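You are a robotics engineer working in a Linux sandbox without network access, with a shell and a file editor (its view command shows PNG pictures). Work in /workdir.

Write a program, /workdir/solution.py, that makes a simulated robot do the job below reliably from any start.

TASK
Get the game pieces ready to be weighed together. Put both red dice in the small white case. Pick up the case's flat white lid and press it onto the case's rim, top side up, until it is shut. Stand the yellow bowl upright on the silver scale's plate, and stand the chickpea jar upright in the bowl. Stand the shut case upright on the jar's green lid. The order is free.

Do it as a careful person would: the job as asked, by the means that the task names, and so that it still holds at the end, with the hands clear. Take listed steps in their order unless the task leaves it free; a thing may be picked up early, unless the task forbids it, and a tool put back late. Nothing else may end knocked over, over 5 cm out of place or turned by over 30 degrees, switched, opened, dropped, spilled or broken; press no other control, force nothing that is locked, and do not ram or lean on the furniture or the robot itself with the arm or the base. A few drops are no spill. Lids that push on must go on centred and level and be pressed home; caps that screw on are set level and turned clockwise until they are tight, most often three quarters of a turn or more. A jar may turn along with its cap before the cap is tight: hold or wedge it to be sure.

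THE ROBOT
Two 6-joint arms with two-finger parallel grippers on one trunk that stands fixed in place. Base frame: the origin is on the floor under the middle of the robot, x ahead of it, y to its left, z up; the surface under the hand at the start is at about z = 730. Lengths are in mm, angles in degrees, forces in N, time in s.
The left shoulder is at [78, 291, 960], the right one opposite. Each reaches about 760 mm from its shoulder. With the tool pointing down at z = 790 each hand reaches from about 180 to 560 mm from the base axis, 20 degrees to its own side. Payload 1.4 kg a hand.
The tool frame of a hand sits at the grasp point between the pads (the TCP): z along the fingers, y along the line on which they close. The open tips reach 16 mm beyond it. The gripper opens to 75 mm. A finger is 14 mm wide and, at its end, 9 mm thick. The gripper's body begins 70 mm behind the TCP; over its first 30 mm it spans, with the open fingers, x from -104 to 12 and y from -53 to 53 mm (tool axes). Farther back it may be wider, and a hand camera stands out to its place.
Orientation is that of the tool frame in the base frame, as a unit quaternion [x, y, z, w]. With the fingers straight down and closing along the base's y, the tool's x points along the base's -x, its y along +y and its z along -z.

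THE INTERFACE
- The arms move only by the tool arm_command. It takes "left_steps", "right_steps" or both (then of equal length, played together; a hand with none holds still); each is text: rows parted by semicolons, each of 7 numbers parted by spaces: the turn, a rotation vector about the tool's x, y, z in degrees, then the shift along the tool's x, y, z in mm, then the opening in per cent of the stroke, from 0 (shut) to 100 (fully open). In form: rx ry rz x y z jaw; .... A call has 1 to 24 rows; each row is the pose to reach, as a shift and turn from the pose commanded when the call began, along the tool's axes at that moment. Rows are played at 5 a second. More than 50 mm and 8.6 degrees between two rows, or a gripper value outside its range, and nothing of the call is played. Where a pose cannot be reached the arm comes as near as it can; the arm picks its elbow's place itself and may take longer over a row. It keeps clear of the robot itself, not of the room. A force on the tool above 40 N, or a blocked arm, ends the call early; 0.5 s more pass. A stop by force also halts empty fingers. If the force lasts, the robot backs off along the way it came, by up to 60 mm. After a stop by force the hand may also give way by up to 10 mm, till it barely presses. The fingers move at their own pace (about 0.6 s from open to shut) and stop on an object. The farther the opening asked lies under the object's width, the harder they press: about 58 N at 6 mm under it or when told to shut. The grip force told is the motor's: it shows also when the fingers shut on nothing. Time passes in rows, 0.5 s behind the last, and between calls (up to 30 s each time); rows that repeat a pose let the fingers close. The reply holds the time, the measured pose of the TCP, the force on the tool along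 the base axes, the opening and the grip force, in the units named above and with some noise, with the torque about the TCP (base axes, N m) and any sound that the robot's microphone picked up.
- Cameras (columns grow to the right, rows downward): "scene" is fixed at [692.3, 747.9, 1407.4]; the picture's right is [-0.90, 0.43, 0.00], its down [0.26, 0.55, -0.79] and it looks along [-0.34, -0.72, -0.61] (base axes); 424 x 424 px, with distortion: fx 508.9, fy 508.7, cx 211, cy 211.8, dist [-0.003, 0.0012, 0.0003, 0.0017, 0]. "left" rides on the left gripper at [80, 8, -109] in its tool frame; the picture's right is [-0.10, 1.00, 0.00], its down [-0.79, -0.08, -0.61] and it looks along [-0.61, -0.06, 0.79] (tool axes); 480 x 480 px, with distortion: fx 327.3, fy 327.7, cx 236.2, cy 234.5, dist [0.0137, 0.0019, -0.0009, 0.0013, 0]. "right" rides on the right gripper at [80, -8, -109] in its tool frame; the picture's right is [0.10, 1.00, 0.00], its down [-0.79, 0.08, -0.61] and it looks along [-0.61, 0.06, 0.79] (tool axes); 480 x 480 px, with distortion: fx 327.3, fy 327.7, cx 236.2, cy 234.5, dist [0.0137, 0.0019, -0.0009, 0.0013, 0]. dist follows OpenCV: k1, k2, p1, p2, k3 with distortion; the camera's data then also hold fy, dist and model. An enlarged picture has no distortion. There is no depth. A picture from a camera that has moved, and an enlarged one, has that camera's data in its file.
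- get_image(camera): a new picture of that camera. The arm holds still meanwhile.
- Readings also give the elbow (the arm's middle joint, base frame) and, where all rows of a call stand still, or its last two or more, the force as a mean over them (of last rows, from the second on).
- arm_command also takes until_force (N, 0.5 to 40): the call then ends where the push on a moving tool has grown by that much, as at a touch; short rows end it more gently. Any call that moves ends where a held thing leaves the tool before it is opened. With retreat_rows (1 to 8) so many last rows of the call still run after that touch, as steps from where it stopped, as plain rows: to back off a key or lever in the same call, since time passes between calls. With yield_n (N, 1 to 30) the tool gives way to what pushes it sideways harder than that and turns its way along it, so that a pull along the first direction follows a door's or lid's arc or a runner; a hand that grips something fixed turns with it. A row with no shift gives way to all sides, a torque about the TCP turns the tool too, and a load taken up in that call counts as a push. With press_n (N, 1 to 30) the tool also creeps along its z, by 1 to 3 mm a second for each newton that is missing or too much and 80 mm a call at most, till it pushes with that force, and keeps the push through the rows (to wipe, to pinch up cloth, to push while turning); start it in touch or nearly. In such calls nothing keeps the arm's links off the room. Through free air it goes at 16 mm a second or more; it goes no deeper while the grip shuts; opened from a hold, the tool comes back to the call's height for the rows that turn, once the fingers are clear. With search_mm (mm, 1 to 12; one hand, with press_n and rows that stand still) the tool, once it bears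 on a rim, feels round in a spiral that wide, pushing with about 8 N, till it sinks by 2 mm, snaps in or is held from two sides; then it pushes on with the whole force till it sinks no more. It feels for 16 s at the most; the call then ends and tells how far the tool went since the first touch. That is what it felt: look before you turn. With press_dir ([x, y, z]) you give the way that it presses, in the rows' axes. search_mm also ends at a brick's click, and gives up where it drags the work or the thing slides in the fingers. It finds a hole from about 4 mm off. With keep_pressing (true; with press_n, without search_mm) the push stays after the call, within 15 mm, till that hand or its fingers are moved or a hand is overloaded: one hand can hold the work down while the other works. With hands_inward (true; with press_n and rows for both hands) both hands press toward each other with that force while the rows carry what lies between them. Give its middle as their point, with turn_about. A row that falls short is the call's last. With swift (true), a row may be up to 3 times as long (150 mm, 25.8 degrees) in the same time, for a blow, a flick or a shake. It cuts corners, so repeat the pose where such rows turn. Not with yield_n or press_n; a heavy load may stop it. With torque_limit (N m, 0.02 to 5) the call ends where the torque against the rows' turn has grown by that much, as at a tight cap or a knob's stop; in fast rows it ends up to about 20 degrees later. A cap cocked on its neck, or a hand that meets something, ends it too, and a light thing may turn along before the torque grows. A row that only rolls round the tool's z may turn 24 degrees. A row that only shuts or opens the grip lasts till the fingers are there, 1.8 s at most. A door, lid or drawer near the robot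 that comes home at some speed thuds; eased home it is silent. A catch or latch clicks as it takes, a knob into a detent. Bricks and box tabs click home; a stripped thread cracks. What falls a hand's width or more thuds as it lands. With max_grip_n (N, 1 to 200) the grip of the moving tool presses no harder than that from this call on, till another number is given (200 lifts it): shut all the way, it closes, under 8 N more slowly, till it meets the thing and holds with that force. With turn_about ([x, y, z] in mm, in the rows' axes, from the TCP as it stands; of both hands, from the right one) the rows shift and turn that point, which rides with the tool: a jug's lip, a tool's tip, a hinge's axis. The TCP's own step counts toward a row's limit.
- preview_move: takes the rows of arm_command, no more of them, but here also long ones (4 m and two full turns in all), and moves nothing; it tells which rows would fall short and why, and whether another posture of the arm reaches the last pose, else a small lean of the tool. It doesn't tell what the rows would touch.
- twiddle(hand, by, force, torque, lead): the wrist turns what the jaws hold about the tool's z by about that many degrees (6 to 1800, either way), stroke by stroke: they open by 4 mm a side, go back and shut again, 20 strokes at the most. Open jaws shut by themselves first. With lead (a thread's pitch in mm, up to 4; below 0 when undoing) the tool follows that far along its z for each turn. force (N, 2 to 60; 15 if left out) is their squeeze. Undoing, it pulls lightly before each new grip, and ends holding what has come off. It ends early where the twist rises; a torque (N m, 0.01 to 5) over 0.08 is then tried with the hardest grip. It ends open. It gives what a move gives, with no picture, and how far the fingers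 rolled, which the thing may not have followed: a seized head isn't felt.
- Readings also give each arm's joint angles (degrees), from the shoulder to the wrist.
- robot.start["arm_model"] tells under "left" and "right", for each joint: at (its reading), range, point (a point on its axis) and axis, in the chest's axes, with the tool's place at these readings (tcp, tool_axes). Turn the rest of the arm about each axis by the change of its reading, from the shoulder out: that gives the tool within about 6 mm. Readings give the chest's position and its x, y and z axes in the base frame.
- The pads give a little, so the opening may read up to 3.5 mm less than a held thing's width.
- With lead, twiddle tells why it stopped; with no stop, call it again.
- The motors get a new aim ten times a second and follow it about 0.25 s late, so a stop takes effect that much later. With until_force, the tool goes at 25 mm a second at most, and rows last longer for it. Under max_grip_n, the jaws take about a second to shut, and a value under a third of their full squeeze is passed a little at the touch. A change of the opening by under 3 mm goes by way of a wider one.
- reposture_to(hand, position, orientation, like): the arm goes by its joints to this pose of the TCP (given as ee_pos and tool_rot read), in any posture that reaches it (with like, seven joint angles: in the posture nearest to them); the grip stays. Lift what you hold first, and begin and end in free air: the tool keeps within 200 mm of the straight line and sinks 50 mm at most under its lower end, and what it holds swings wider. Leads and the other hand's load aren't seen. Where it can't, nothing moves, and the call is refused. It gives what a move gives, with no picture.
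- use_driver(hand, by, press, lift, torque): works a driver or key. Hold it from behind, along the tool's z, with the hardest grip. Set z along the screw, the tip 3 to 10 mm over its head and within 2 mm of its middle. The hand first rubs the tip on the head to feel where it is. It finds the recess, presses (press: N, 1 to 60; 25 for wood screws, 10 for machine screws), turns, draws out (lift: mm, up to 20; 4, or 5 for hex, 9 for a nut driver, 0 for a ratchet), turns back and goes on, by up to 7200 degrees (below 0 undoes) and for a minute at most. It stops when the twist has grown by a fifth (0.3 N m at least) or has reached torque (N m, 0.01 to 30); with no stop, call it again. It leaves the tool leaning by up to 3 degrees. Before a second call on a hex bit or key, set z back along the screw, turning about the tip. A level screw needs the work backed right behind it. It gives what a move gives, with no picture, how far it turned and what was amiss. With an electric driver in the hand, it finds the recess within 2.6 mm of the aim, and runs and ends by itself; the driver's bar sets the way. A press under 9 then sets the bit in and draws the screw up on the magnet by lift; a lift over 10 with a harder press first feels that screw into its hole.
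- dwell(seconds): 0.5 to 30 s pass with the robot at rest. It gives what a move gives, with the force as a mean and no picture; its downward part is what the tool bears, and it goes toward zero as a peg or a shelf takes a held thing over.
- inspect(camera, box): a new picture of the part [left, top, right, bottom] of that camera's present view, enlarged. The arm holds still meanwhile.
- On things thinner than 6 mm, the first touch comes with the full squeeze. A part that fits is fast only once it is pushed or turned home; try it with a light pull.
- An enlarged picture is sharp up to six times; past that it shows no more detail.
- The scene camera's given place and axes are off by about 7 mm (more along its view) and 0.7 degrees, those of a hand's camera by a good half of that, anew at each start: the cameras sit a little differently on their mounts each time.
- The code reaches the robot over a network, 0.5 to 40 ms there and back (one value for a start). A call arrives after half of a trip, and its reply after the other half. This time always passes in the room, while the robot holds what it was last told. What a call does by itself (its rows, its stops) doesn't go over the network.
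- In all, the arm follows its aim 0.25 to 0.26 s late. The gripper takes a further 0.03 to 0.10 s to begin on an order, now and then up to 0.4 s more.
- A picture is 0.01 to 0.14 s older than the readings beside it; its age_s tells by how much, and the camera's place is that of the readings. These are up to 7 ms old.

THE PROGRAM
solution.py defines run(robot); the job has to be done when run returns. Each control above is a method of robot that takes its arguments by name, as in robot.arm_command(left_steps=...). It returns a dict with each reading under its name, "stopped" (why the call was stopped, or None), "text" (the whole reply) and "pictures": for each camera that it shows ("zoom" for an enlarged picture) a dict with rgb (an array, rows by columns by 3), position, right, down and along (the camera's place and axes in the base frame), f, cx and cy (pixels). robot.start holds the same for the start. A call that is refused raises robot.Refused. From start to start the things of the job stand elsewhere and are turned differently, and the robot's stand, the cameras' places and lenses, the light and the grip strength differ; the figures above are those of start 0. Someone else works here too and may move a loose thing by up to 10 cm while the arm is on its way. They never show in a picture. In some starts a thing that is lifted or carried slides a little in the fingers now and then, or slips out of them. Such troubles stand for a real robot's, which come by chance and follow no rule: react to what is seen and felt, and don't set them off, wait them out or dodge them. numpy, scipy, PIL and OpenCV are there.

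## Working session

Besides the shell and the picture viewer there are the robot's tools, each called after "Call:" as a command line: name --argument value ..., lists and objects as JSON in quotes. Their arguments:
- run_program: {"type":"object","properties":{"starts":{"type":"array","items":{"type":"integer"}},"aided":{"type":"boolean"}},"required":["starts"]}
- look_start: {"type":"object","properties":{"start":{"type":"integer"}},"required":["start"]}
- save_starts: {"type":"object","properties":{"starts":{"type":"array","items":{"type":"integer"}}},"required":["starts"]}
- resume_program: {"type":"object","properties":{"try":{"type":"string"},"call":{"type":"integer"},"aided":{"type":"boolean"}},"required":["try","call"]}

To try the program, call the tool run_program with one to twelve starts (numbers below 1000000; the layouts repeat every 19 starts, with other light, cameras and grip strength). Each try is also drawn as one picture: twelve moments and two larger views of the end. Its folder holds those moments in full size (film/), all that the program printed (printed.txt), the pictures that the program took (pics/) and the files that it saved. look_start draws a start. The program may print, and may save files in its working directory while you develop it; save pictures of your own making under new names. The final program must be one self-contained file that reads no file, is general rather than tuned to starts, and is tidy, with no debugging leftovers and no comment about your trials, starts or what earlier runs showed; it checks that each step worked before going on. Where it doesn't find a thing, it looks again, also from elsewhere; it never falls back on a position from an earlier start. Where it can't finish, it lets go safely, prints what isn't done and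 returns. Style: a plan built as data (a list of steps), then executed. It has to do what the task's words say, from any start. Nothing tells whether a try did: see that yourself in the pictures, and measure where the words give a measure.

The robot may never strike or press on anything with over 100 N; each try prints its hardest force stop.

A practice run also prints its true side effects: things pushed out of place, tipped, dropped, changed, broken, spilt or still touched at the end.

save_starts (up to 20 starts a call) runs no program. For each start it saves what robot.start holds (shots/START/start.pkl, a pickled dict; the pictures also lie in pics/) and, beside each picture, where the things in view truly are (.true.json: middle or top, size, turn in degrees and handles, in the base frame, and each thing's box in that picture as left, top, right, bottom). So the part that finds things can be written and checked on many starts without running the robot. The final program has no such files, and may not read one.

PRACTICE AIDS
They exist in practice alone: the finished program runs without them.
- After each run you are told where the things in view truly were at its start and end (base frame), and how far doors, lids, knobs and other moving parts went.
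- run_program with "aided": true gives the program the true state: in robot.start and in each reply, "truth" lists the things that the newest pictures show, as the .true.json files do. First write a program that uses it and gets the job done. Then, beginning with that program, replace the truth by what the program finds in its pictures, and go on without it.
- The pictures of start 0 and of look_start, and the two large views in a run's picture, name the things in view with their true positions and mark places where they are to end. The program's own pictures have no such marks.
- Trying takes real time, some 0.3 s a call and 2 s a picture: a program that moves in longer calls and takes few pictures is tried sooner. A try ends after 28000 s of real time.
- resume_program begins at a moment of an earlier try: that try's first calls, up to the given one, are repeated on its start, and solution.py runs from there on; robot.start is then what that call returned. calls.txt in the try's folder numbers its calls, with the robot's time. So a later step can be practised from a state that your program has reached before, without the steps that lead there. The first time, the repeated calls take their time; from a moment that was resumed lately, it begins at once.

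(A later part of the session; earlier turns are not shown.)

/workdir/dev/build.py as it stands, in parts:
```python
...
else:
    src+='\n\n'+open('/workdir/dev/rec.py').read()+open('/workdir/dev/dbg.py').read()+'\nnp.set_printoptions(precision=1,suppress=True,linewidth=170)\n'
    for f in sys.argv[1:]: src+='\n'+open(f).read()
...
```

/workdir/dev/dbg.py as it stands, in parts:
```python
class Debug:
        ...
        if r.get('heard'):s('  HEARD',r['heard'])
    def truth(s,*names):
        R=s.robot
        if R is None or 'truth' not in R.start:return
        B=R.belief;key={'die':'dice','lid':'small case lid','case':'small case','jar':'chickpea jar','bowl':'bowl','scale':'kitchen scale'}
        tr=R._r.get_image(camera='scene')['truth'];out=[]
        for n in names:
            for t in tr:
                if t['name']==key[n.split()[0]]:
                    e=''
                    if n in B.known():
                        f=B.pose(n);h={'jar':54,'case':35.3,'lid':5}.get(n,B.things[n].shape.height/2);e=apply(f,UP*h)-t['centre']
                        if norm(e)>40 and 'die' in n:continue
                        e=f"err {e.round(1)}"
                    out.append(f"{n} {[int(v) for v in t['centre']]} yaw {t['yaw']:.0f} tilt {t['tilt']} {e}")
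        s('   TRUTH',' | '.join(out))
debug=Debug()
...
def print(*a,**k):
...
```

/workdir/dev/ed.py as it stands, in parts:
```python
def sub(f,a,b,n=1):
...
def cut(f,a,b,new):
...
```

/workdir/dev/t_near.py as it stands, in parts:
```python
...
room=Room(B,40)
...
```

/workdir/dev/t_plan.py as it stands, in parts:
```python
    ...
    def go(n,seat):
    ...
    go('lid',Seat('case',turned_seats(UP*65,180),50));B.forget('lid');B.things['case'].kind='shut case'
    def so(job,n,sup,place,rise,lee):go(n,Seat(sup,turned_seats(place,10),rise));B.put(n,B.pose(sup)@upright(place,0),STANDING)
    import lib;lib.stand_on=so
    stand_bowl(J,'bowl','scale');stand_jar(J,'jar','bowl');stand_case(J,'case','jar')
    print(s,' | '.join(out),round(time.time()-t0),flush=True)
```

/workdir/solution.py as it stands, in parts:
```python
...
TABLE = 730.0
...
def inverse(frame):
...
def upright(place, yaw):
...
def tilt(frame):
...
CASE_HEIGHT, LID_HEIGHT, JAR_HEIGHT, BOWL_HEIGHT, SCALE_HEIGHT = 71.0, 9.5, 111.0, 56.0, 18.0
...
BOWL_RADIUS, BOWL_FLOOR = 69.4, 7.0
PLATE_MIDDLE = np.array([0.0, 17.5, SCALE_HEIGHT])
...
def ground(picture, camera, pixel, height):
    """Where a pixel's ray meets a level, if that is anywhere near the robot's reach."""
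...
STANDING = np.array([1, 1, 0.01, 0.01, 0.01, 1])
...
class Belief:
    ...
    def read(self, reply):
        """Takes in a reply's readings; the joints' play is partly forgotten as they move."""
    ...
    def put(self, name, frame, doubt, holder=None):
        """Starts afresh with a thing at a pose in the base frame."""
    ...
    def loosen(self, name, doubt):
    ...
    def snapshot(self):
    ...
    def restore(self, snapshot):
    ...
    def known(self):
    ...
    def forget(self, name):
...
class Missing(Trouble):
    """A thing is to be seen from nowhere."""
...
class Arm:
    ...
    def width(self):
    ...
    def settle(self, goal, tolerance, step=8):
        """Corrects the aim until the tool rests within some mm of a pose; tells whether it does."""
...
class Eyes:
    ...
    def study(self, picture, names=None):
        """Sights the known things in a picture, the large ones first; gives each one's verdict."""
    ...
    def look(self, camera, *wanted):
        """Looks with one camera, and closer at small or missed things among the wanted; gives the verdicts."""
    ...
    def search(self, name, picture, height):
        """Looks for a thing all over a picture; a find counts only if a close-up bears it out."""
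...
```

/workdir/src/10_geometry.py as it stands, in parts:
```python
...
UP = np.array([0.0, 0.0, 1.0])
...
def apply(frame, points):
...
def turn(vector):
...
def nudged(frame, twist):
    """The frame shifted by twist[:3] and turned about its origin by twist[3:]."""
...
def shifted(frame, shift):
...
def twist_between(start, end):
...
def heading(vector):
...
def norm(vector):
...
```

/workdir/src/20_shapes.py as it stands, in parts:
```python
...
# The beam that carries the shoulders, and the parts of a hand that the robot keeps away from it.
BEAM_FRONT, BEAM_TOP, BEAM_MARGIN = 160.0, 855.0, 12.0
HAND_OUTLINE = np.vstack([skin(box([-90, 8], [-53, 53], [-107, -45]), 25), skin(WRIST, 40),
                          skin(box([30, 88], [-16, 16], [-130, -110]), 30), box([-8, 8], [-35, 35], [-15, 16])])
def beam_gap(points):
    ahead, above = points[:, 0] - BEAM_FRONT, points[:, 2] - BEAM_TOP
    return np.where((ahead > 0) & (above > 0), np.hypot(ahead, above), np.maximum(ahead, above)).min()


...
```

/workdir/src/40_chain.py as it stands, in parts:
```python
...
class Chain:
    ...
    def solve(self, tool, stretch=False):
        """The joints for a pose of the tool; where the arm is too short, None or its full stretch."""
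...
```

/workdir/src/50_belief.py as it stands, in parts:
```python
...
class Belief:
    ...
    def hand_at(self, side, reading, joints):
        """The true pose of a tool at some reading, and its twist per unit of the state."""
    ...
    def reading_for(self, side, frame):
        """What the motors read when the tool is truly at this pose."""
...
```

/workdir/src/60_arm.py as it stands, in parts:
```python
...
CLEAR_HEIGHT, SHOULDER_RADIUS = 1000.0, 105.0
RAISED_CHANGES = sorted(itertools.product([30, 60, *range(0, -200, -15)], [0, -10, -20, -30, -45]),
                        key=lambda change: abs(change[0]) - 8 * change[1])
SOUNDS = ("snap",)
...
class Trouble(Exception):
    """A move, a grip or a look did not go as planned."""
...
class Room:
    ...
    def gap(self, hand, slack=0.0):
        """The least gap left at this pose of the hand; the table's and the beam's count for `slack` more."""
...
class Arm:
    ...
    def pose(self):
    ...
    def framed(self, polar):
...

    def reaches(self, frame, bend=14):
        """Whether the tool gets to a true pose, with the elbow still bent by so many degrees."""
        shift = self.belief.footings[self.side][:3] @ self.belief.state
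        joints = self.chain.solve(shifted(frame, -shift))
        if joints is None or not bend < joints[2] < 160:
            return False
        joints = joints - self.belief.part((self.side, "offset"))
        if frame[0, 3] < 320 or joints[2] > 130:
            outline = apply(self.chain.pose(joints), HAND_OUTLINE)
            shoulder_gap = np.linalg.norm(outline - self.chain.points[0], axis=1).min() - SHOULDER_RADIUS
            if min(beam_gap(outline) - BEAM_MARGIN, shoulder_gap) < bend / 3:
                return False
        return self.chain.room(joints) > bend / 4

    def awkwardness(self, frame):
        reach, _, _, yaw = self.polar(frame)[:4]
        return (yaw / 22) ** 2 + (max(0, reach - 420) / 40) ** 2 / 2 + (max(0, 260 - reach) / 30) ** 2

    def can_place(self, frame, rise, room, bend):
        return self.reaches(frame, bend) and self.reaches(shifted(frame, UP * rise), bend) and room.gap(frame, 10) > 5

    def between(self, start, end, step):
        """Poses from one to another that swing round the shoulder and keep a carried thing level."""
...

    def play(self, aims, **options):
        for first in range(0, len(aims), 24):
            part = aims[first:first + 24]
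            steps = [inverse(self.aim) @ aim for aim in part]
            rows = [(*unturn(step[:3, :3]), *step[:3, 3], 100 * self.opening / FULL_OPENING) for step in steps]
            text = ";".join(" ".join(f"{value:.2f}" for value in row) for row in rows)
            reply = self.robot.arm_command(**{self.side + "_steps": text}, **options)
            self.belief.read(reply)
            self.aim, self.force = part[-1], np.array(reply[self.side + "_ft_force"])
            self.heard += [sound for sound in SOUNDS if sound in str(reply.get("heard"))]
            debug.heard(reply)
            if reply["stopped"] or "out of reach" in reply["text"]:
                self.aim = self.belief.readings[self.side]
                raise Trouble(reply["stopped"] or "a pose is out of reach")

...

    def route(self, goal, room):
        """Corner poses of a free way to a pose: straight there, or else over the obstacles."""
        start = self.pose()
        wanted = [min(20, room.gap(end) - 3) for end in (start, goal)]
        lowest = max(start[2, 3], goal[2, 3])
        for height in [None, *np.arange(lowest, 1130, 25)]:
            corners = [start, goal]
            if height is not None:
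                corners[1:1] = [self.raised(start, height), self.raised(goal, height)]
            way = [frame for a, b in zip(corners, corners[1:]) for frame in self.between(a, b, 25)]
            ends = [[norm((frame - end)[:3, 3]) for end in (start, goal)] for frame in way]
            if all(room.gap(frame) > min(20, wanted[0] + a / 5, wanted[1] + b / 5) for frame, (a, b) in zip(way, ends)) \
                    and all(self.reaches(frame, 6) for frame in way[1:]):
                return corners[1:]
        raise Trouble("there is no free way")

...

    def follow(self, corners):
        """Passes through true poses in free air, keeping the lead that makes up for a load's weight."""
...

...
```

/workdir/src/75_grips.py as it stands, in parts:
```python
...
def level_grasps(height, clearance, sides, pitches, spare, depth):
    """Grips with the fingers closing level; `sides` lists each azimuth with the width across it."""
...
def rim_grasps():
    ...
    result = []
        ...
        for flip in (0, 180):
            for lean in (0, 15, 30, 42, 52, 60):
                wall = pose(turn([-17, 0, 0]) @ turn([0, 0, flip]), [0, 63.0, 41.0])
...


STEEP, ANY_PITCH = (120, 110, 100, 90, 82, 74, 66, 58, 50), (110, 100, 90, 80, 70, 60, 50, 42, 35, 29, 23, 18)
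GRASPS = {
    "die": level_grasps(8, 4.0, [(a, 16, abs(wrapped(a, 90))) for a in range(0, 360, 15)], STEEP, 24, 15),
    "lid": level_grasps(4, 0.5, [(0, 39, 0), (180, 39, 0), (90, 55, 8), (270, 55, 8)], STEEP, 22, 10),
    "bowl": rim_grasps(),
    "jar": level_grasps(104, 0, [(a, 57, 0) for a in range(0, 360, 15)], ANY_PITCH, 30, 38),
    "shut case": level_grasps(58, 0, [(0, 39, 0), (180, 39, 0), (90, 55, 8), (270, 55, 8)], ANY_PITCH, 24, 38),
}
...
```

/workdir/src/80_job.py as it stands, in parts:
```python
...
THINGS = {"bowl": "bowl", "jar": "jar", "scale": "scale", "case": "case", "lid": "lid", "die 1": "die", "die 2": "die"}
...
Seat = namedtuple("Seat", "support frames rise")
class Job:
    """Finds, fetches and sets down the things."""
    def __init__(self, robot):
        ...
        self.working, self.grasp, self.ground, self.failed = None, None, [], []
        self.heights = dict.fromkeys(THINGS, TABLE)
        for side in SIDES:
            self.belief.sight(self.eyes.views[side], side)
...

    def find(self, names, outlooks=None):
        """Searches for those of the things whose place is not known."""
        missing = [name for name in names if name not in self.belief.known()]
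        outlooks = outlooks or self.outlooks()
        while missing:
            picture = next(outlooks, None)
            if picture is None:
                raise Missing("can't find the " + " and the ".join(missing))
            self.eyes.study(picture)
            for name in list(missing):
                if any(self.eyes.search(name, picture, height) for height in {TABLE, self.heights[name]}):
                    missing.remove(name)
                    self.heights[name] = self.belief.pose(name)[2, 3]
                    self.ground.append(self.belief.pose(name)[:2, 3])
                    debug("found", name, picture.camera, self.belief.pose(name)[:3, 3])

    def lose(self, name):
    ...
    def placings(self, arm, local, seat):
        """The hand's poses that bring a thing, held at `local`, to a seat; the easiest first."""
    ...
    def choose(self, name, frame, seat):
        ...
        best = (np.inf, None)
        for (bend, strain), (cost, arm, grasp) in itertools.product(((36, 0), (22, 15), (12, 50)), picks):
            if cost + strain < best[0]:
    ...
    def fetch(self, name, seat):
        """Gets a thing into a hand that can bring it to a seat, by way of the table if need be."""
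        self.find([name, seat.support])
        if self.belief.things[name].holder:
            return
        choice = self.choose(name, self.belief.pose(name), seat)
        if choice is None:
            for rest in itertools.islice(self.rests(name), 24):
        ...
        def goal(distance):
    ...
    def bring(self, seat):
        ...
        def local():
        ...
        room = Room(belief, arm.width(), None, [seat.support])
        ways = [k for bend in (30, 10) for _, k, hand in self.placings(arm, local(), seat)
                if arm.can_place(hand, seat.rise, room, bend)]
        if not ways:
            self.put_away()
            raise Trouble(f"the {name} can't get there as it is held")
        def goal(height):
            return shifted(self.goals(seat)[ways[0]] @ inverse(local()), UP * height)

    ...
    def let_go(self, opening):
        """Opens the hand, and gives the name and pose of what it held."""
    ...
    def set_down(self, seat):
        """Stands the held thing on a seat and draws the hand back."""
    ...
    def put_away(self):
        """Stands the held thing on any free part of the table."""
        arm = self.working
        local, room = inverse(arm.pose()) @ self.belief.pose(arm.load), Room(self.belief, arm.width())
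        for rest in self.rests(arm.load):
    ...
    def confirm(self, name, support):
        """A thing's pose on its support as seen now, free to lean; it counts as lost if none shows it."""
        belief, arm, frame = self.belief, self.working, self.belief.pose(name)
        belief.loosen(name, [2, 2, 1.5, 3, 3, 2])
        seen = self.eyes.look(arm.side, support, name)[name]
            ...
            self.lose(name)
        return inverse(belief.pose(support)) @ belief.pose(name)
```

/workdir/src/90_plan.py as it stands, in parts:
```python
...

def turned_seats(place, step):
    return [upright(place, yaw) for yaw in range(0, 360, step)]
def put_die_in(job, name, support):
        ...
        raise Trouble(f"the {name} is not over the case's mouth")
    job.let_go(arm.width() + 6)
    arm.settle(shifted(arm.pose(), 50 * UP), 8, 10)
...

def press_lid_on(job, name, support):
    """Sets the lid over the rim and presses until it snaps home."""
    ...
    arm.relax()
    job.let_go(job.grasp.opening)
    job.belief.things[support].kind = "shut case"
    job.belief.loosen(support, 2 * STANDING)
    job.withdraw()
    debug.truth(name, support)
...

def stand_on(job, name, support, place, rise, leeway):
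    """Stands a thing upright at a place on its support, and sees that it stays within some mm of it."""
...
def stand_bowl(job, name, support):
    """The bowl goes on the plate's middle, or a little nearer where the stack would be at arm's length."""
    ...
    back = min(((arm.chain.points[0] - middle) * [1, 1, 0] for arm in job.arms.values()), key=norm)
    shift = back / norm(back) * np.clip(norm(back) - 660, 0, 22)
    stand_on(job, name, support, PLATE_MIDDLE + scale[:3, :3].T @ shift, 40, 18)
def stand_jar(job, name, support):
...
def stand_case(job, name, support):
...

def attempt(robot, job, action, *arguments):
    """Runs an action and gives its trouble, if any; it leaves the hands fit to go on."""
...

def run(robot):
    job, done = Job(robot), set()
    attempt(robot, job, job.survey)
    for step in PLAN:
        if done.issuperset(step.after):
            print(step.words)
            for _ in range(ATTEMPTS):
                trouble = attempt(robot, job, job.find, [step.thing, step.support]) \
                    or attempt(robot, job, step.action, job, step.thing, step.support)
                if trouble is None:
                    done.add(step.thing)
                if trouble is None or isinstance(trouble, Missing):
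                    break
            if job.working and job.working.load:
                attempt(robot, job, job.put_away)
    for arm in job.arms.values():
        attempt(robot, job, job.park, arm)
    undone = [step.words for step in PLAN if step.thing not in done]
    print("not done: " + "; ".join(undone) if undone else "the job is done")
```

```bash
cd /workdir/dev; cat ed.py; cat > e1.py <<'EOF'
from ed import *
sub('src/20_shapes.py','BEAM_FRONT, BEAM_TOP, BEAM_MARGIN = 160.0, 855.0, 12.0','BEAM_FRONT, BEAM_BOTTOM, BEAM_TOP, BEAM_MARGIN = 160.0, 790.0, 855.0, 12.0')
sub('src/20_shapes.py','''    ahead, above = points[:, 0] - BEAM_FRONT, points[:, 2] - BEAM_TOP
    return np.where((ahead > 0) & (above > 0), np.hypot(ahead, above), np.maximum(ahead, above)).min()''',
'''    ahead, past = points[:, 0] - BEAM_FRONT, np.maximum(points[:, 2] - BEAM_TOP, BEAM_BOTTOM - points[:, 2])
    return np.where((ahead > 0) & (past > 0), np.hypot(ahead, past), np.maximum(ahead, past)).min()''')
f='src/60_arm.py'
sub(f,'''[0, -10, -20, -30, -45]),
                        key=lambda change: abs(change[0]) - 8 * change[1])''','''[0, 10, 20, 30, 45]),
                        key=lambda change: abs(change[0]) + 8 * change[1])''')
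cut(f,'    def reaches(self','    def awkwardness','''    def leant(self, frame, angle):
        """The pose made less steep in the plane of the arm."""
        return nudged(frame, np.r_[0, 0, 0, turn(UP * heading(frame[:3, 3] - self.chain.points[0])) @ [0, -angle, 0]])

    def allows(self, joints, bend):
        """Whether the robot takes these angles with the elbow still bent by so many degrees, and other margins alike."""
        if joints is None or not bend < joints[2] < 160 or self.chain.room(joints) < bend / 4:
            return False
        outline = apply(self.chain.pose(joints), HAND_OUTLINE)
        shoulder_gap = np.linalg.norm(outline - self.chain.points[0], axis=1).min() - SHOULDER_RADIUS
        return min(beam_gap(outline) - BEAM_MARGIN, shoulder_gap) > bend / 4

    def reaches(self, frame, bend=14):
        """Whether the tool gets to a true pose."""
        joints = self.chain.solve(shifted(frame, -self.belief.footings[self.side][:3] @ self.belief.state))
        return joints is not None and self.allows(joints - self.belief.part((self.side, "offset")), bend)

    def eased(self, aim):
        """An aim made just so much less steep as the arm's length and the wrist's range demand."""
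        for angle in np.arange(0, 30, 0.75):
            joints = self.chain.solve(self.leant(aim, angle))
            if joints is not None and joints[2] > 6 and joints[3] < self.chain.range[3, 1] - 1:
                return self.leant(aim, angle)
        return aim

''')
sub(f,'''        return self.reaches(frame, bend) and self.reaches(shifted(frame, UP * rise), bend) and room.gap(frame, 10) > 5''',
'''        above = shifted(frame, UP * rise * bend / 36)
        return self.reaches(frame, bend) and self.reaches(above, bend) and room.gap(frame, 10) > 5''')
sub(f,'''    def play(self, aims, **options):
        for first in range(0, len(aims), 24):
            part = aims[first:first + 24]
''','''    def play(self, aims):
        way = [self.aim]
        for aim in aims:
            last, twist = way[-1], twist_between(way[-1], self.eased(aim))
            count = int(norm(twist[3:]) / 8) + 1
            way += [nudged(last, twist * k / count) for k in range(1, count + 1)]
        for first in range(1, len(way), 24):
            part = way[first:first + 24]
''')
sub(f,'text}, **options)','text})')
cut(f,'    def route(self','    def follow','''    def free(self, corners, room):
        """Whether a way through true poses keeps 20 mm clear of all things, or nearly as clear as its ends are."""
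        ends = [(end[:3, 3], room.gap(end) - 3) for end in (self.pose(), corners[-1])]
        stops = [self.belief.readings[self.side]] + [self.belief.reading_for(self.side, corner) for corner in corners]
        for start, end in zip(stops, stops[1:]):
            for aim in map(self.eased, self.between(start, end, 25)):
                joints = self.chain.solve(aim, stretch=True)
                frame = self.belief.hand_at(self.side, aim, joints)[0]
                if room.gap(frame) < min(20, *(gap + norm(frame[:3, 3] - place) / 5 for place, gap in ends)) \\
                        or norm((aim - stops[0])[:3, 3]) > 30 and not self.allows(joints, 3):
                    return False
        return True

    def route(self, goal, room):
        """Corner poses of a free way to a pose: straight there, or else over the obstacles."""
        start = self.pose()
        for height in [None, *np.arange(max(start[2, 3], goal[2, 3]), 1130, 25)]:
            corners = [goal] if height is None else [self.raised(start, height), self.raised(goal, height), goal]
            if self.free(corners, room):
                return corners
        raise Trouble("there is no free way")

    def raised(self, frame, height):
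        """The pose at another height, drawn in, put out or less steep as far as the arm demands."""
        polar = self.polar(frame)
        polar[2] = height
        for reach, angle in RAISED_CHANGES:
            result = self.leant(self.framed(polar + reach * np.eye(7)[0]), angle)
            if self.reaches(result, 20):
                return result
        return self.framed(polar)

''')
f='src/75_grips.py'
sub(f,'(0, 15, 30, 42, 52, 60)','(0, 15, 30, 42, 50, 56)')
sub(f,'''    "lid": level_grasps(4, 0.5, [(0, 39, 0), (180, 39, 0), (90, 55, 8), (270, 55, 8)], STEEP, 22, 10),''','''    "lid": level_grasps(4, 0.5, LID_SIDES, STEEP, 22, 10),''')
sub(f,'''level_grasps(58, 0, [(0, 39, 0), (180, 39, 0), (90, 55, 8), (270, 55, 8)], ANY_PITCH, 24, 38),''','''level_grasps(58, 0, LID_SIDES, ANY_PITCH[:-2], 24, 38) + level_grasps(68, 0, LID_SIDES, [23], 24, 38),''')
sub(f,'GRASPS = {','LID_SIDES = [(0, 39, 0), (180, 39, 0), (90, 55, 8), (270, 55, 8)]\nGRASPS = {')
f='src/80_job.py'
sub(f,'((36, 0), (22, 15), (12, 50))','((36, 0), (28, 15), (20, 50))')
sub(f,'''        ways = [k for bend in (30, 10) for _, k, hand in self.placings(arm, local(), seat)
                if arm.can_place(hand, seat.rise, room, bend)]
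        if not ways:
            self.put_away()''','''        way = next((k for bend, angle in ((30, 0), (18, 0), (8, 0), (8, 4))
                    for _, k, hand in self.placings(arm, local(), seat)
                    if arm.can_place(arm.leant(hand, angle), seat.rise, room, bend)), None)
        if way is None:
            self.failed.append((name, arm.side, self.grasp.frame))
            self.put_away()''')
sub(f,'[ways[0]]','[way]')
f='src/90_plan.py'
sub(f,'np.clip(norm(back) - 660, 0, 22)','np.clip((norm(back) - 660) / 2, 0, 36)')
EOF
python3 e1.py; python3 t_near.py | cut -c1-150; (python3 t_plan.py '[13,18,3,15]' & python3 t_plan.py '[0,6,14,5,1]'; wait)
```

```text
def sub(f,a,b,n=1):
    f='/workdir/'+f;s=open(f).read();assert s.count(a)>=1,(f,a);assert n==0 or s.count(a)==1,('many',f,a);open(f,'w').write(s.replace(a,b))
def cut(f,a,b,new):
    f='/workdir/'+f;s=open(f).read();i=s.index(a);j=s.index(b,i+1) if b else len(s);open(f,'w').write(s[:i]+new+s[j:])
model-vs-reading [ 0.17 -0.17  0.15  0.   -0.01  0.01] [0.26 0.23 0.25 0.06 0.07 0.06]
(176, -141) right 110 ['beam/beam', 'beam/beam', 'beam/beam', 'ok/beam', 'beam/beam', 'beam/beam', 'beam/beam', 'beam/beam', 'beam/beam']
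(176, -141) right 120 ['beam/beam', 'beam/beam', 'ok/beam', 'ok/beam', 'ok/beam', 'beam/beam', 'beam/beam', 'beam/beam', 'beam/beam']
(176, -141) right 125 ['beam/beam', 'beam/beam', 'ok/beam', 'ok/beam', 'ok/beam', 'beam/beam', 'beam/beam', 'beam/beam', 'beam/beam']
(188, -56) right 110 ['beam/beam', 'beam/beam', 'ok/beam', 'ok/ok', 'ok/beam', 'beam/beam', 'beam/beam', 'beam/beam', 'beam/beam']
(188, -56) right 120 ['beam/beam', 'ok/beam', 'ok/beam', 'ok/ok', 'ok/beam', 'ok/beam', 'beam/beam', 'beam/beam', 'beam/beam']
(188, -56) right 125 ['beam/beam', 'ok/beam', 'ok/beam', 'ok/ok', 'ok/beam', 'ok/beam', 'beam/beam', 'beam/beam', 'beam/beam']
(165, -200) right 110 ['beam/beam', 'beam/beam', 'beam/beam', 'beam/beam', 'beam/beam', 'beam/beam', 'beam/beam', 'beam/beam', 'beam/beam']
(165, -200) right 120 ['beam/beam', 'beam/beam', 'beam/beam', 'ok/beam', 'beam/beam', 'beam/beam', 'beam/beam', 'beam/beam', 'beam/beam']
(165, -200) right 125 ['beam/beam', 'beam/beam', 'beam/beam', 'ok/beam', 'beam/beam', 'beam/beam', 'beam/beam', 'beam/beam', 'beam/beam']
(180, 0) right 110 ['beam/beam', 'beam/beam', 'beam/beam', 'ok/beam', 'beam/beam', 'beam/beam', 'beam/beam', 'beam/beam', 'beam/beam']
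(180, 0) right 120 ['beam/beam', 'beam/beam', 'ok/beam', 'ok/beam', 'ok/beam', 'beam/beam', 'beam/beam', 'beam/beam', 'beam/beam']
(180, 0) right 125 ['beam/beam', 'beam/beam', 'ok/beam', 'ok/beam', 'ok/beam', 'beam/beam', 'beam/beam', 'beam/beam', 'beam/beam']
0 die 1:l p100 c5 318/55>457/58 e45 | die 2:l p90 c0 364/7>456/-33 e54 | lid:l p90 c0 482/69>456/-33 e55 | bowl:r p90 c0 428/-16>568/-75 e43 | jar:l p29 c30 567/7>684/2 e58 | case:r p42 c24 434/64>623/4 e55 6
13 die 1:l p66 c12 545/-45>505/-4 e77 | die 2:l p90 c0 461/-30>505/-4 e58 | lid:l p74 c16 527/-32>506/-4 e61 | bowl:l p48 c21 546/-16>650/-32 e51 | jar:l p29 c30 673/4>683/-1 e58 | case:r p23 c34 527/16>700/-2 e51 9
6 die 1:l p110 c40 409/60>395/-76 e81 | die 2:l p90 c0 444/-31>393/-16 e82 | lid:l p90 c8 467/-12>393/-16 e83 | bowl:r p90 c0 308/3>524/-32 e19 | jar:r p42 c24 657/-1>555/3 e93 | case:r p50 c20 496/-9>556/-2 e71 5
18 die 1:l p82 c4 402/39>466/-36 e64 | die 2:l p82 c4 489/-34>466/-36 e64 | lid:l p66 c20 553/-27>464/-36 e89 | bowl:r p48 c21 499/11>653/25 e49 | jar:l p18 c36 708/5>732/-1 e45 | case:r p29 c30 457/-26>680/5 e52 6
14 die 1:r p82 c4 452/-38>474/-5 e59 | die 2:l p74 c8 397/-3>451/-15 e84 | lid:r p58 c16 581/15>471/-5 e102 | bowl:r p60 c15 379/2>622/30 e42 | jar:r p29 c30 696/-7>652/4 e74 | case:r p35 c28 468/-5>653/4 e55 8
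3 die 1:r p100 c20 447/-53>425/-24 e48 | die 2:l p82 c4 484/-16>460/-14 e66 | lid:l p82 c12 499/-26>460/-14 e68 | bowl:r p60 c15 450/7>629/27 e33 | jar:l p29 c30 694/3>692/4 e53 | case:l p23 c42 453/-14>692/4 e56 7
5 die 1:r p82 c4 375/14>457/-14 e68 | die 2:r p82 c4 365/23>457/-14 e68 | lid:r p90 c0 479/51>458/-14 e50 | bowl:r p60 c15 531/-25>619/-31 e45 | jar:l p35 c28 458/-5>665/3 e57 | case:r p35 c28 451/-14>651/5 e56 7
15 die 1:l p66 c12 419/3>471/14 e89 | die 2:l p82 c4 482/40>474/14 e59 | lid:l p82 c12 504/-28>474/14 e61 | bowl:r p60 c15 411/3>631/32 e33 | jar:l p29 c30 482/5>692/3 e53 | case:r p35 c28 426/22>664/2 e48 10
1 die 1:r p90 c0 441/27>364/-32 e93 | die 2:r p82 c4 503/-5>363/-32 e103 | lid:r p90 c0 467/50>364/-32 e94 | bowl:r p75 c8 481/0>592/57 e36 | jar:l p35 c28 350/19>660/-1 e60 | case:r p35 c28 358/-32>641/5 e62 8
```

```bash
cd /workdir/dev; cat > e2.py <<'EOF'
from ed import *
f='src/80_job.py'
sub(f,'''        self.heights = dict.fromkeys(THINGS, TABLE)
''','''        self.heights, self.packed, self.unfound = dict.fromkeys(THINGS, TABLE), set(), set()
''')
sub(f,'''    def find(self, names, outlooks=None):
        """Searches for those of the things whose place is not known."""
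        missing = [name for name in names if name not in self.belief.known()]
        outlooks = outlooks or self.outlooks()
        while missing:
            picture = next(outlooks, None)
            if picture is None:
                raise Missing("can't find the " + " and the ".join(missing))
            self.eyes.study(picture)
            for name in list(missing):
                if any(self.eyes.search(name, picture, height) for height in {TABLE, self.heights[name]}):
                    missing.remove(name)
                    self.heights[name] = self.belief.pose(name)[2, 3]
                    self.ground.append(self.belief.pose(name)[:2, 3])
                    debug("found", name, picture.camera, self.belief.pose(name)[:3, 3])
''','''    def review(self):
        """Checks the things against a new picture of the scene, and finds again any that has moved or is lost."""
        belief, picture = self.belief, self.eyes.picture("scene")
        for name, verdict in self.eyes.study(picture).items():
            if verdict == 0 and not belief.things[name].holder and not self.eyes.look("scene", name).get(name):
                saved = belief.snapshot()
                belief.forget(name)
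                if not self.discover(name, picture):
                    belief.restore(saved)
        debug.stale()
        self.find([name for name in THINGS if name not in self.unfound])

    def discover(self, name, picture):
        if not any(self.eyes.search(name, picture, height) for height in {TABLE, self.heights[name]}):
            return False
        self.heights[name] = self.belief.pose(name)[2, 3]
        self.ground.append(self.belief.pose(name)[:2, 3])
        self.unfound.discard(name)
        debug("found", name, picture.camera, self.belief.pose(name)[:3, 3])
        return True

    def find(self, names, outlooks=None):
        """Searches for those of the things whose place is not known."""
        missing = [name for name in names if name and name not in self.belief.known() and name not in self.packed]
        outlooks = outlooks or self.outlooks()
        while missing:
            picture = next(outlooks, None)
            if picture is None:
                self.unfound.update(missing)
                raise Missing("can't find the " + " and the ".join(missing))
            self.eyes.study(picture)
            missing = [name for name in missing if not self.discover(name, picture)]
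''')
sub(f,'''        self.find([name, seat.support])
        if self.belief.things[name].holder:
            return
''','''        if self.belief.things[name].holder:
            return
        self.put_away()
''')
sub(f,'''        """Stands the held thing on any free part of the table."""
        arm = self.working
''','''        """Stands whatever is held on any free part of the table."""
        arm = self.working
        if arm is None or not arm.load:
            return None
''')
f='src/90_plan.py'
cut(f,'''    job.let_go(arm.width() + 6)''','def press_lid_on','''    job.packed.add(name)
    job.let_go(arm.width() + 6)
    arm.settle(shifted(arm.pose(), 50 * UP), 8, 10)
    if not job.eyes.look(arm.side, support)[support]:
        job.belief.forget(support)
    if any(job.discover(name, picture) for picture in (job.eyes.views[arm.side], job.eyes.picture("scene"))):
        job.packed.remove(name)
        raise Trouble(f"the {name} lies outside the case")
    debug.truth("die", "case")


''')
sub(f,'''    job.let_go(job.grasp.opening)
    job.belief.things[support].kind = "shut case"
    job.belief.loosen(support, 2 * STANDING)
''','''    job.packed.add(name)
    job.belief.things[support].kind = "shut case"
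    job.belief.loosen(support, 2 * STANDING)
    job.let_go(job.grasp.opening)
''')
cut(f,'def stand_on(','def attempt(','''def stand_on(job, name, support, shift=0):
    """Stands a thing upright on its support, and sees that it stays there."""
    stand = STANDS[name]
    seat = Seat(support, turned_seats(stand.place + shift, 10), stand.rise)
    job.fetch(name, seat)
    job.set_down(seat)
    job.confirm(name, support)
    debug("  stands", (inverse(job.belief.pose(support)) @ job.belief.pose(name))[:3, 3] - stand.place - shift, round(tilt(job.belief.pose(name)), 1))
    if not stands(job, name, support):
        raise Trouble(f"the {name} stands badly on the {support}")


def stand_on_plate(job, name, support):
    """Uses the plate's middle, or a place a little nearer where the stack would be at arm's length."""
    scale = job.belief.pose(support)
    back = min(((arm.chain.points[0] - apply(scale, PLATE_MIDDLE)) * [1, 1, 0] for arm in job.arms.values()), key=norm)
    stand_on(job, name, support, scale[:3, :3].T @ back / norm(back) * np.clip((norm(back) - 660) / 2, 0, 36))


def stands(job, name, support):
    belief, stand = job.belief, STANDS[name]
    if not {name, support} <= set(belief.known()) or belief.things[name].holder:
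        return False
    frame = inverse(belief.pose(support)) @ belief.pose(name)
    miss = frame[:3, 3] - stand.place
    return norm(miss[:2]) < stand.leeway and abs(miss[2]) < 9 and tilt(frame) < 7


def packed(job, name, _):
    return name in job.packed


Step = namedtuple("Step", "words action check thing support after")
PLAN = [
    Step("put the first die in the case", put_die_in, packed, "die 1", "case", ()),
    Step("put the second die in the case", put_die_in, packed, "die 2", "case", ()),
    Step("press the lid onto the case", press_lid_on, packed, "lid", "case", ("die 1", "die 2")),
    Step("stand the bowl on the scale", stand_on_plate, stands, "bowl", "scale", ()),
    Step("stand the jar in the bowl", stand_on, stands, "jar", "bowl", ("bowl",)),
    Step("stand the case on the jar", stand_on, stands, "case", "jar", ("lid", "bowl", "jar")),
]
ATTEMPTS = 6


''')
sub(f,'def turned_seats(','''# Where a thing is to stand on its support, how high it is brought in, and how far off it may end.
Stand = namedtuple("Stand", "place rise leeway")
STANDS = {"bowl": Stand(PLATE_MIDDLE, 40, 44), "jar": Stand(UP * BOWL_FLOOR, 75, 12), "case": Stand(UP * JAR_HEIGHT, 32, 12)}


def turned_seats(''')
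cut(f,'def run(robot)',None,'''def run(robot):
    job, chances = Job(robot), dict.fromkeys(PLAN, ATTEMPTS)
    attempt(robot, job, job.survey)
    while True:
        attempt(robot, job, job.review)
        done = {step.thing for step in PLAN if step.check(job, step.thing, step.support)}
        due = [step for step in PLAN if step.thing not in done and done.issuperset(step.after) and chances[step] > 0]
        if not due:
            break
        step = min(due, key=lambda step: bool(job.unfound & {step.thing, step.support}))
        print(step.words)
        trouble = attempt(robot, job, job.find, [step.thing, step.support]) \\
            or attempt(robot, job, step.action, job, step.thing, step.support)
        chances[step] -= ATTEMPTS if isinstance(trouble, Missing) else 1
    attempt(robot, job, job.put_away)
    for arm in job.arms.values():
        attempt(robot, job, job.park, arm)
    undone = [step.words for step in PLAN if step.thing not in done]
    print("not done: " + "; ".join(undone) if undone else "the job is done")
''')
sub('src/80_job.py','''        """A thing's pose on its support as seen now, free to lean; it counts as lost if none shows it."""
        belief, arm, frame = self.belief, self.working, self.belief.pose(name)
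''','''        """Sights a thing on its support, free to lean; it counts as lost if no camera shows it there."""
        belief, arm = self.belief, self.working
''')
sub('src/80_job.py','''        return inverse(belief.pose(support)) @ belief.pose(name)
''','')
sub('dev/dbg.py','''    def truth(s,*names):''','''    def stale(s):
        R=s.robot
        if R is None or 'truth' not in R.start:return
        B=R.belief;key={'die':'dice','lid':'small case lid','case':'small case','jar':'chickpea jar','bowl':'bowl','scale':'kitchen scale'}
        tr=R._r.get_image(camera='scene')['truth']
        for n in B.known():
            c=[t for t in tr if t['name']==key[n.split()[0]]]
            if c:
                t=min(c,key=lambda t:norm(B.pose(n)[:2,3]-t['centre'][:2]));e=B.pose(n)[:2,3]-t['centre'][:2]
                if (norm(e)>25 and (len(c)==2 or 'die' not in n)) or t['tilt']>8 and 'die' not in n:s('   STALE',n,t['centre'],t['tilt'],e)
    def truth(s,*names):''')
sub('dev/rec.py','1700','2400')
sub('dev/t_plan.py',"def so(job,n,sup,place,rise,lee):go(n,Seat(sup,turned_seats(place,10),rise));B.put(n,B.pose(sup)@upright(place,0),STANDING)","def so(job,n,sup,shift=0):go(n,Seat(sup,turned_seats(STANDS[n].place+shift,10),STANDS[n].rise));B.put(n,B.pose(sup)@upright(STANDS[n].place+shift,0),STANDING)")
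sub('dev/t_plan.py',"stand_bowl(J,'bowl','scale');stand_jar(J,'jar','bowl');stand_case(J,'case','jar')","stand_on_plate(J,'bowl','scale');so(J,'jar','bowl');so(J,'case','jar')")
EOF
python3 e2.py; python3 t_plan.py '[13]'; python3 build.py; python3 -c "
import ast;ast.parse(open('/workdir/solution.py').read())"; python3 -m pyflakes ../solution.py 2>&1 | head
```

```text
13 die 1:l p66 c12 545/-45>505/-4 e77 | die 2:l p90 c0 461/-30>505/-4 e58 | lid:l p74 c16 527/-32>506/-4 e61 | bowl:l p48 c21 546/-16>650/-32 e51 | jar:l p29 c30 673/4>683/-1 e58 | case:r p23 c34 527/16>700/-2 e51 9
python3.13: No module named pyflakes
```

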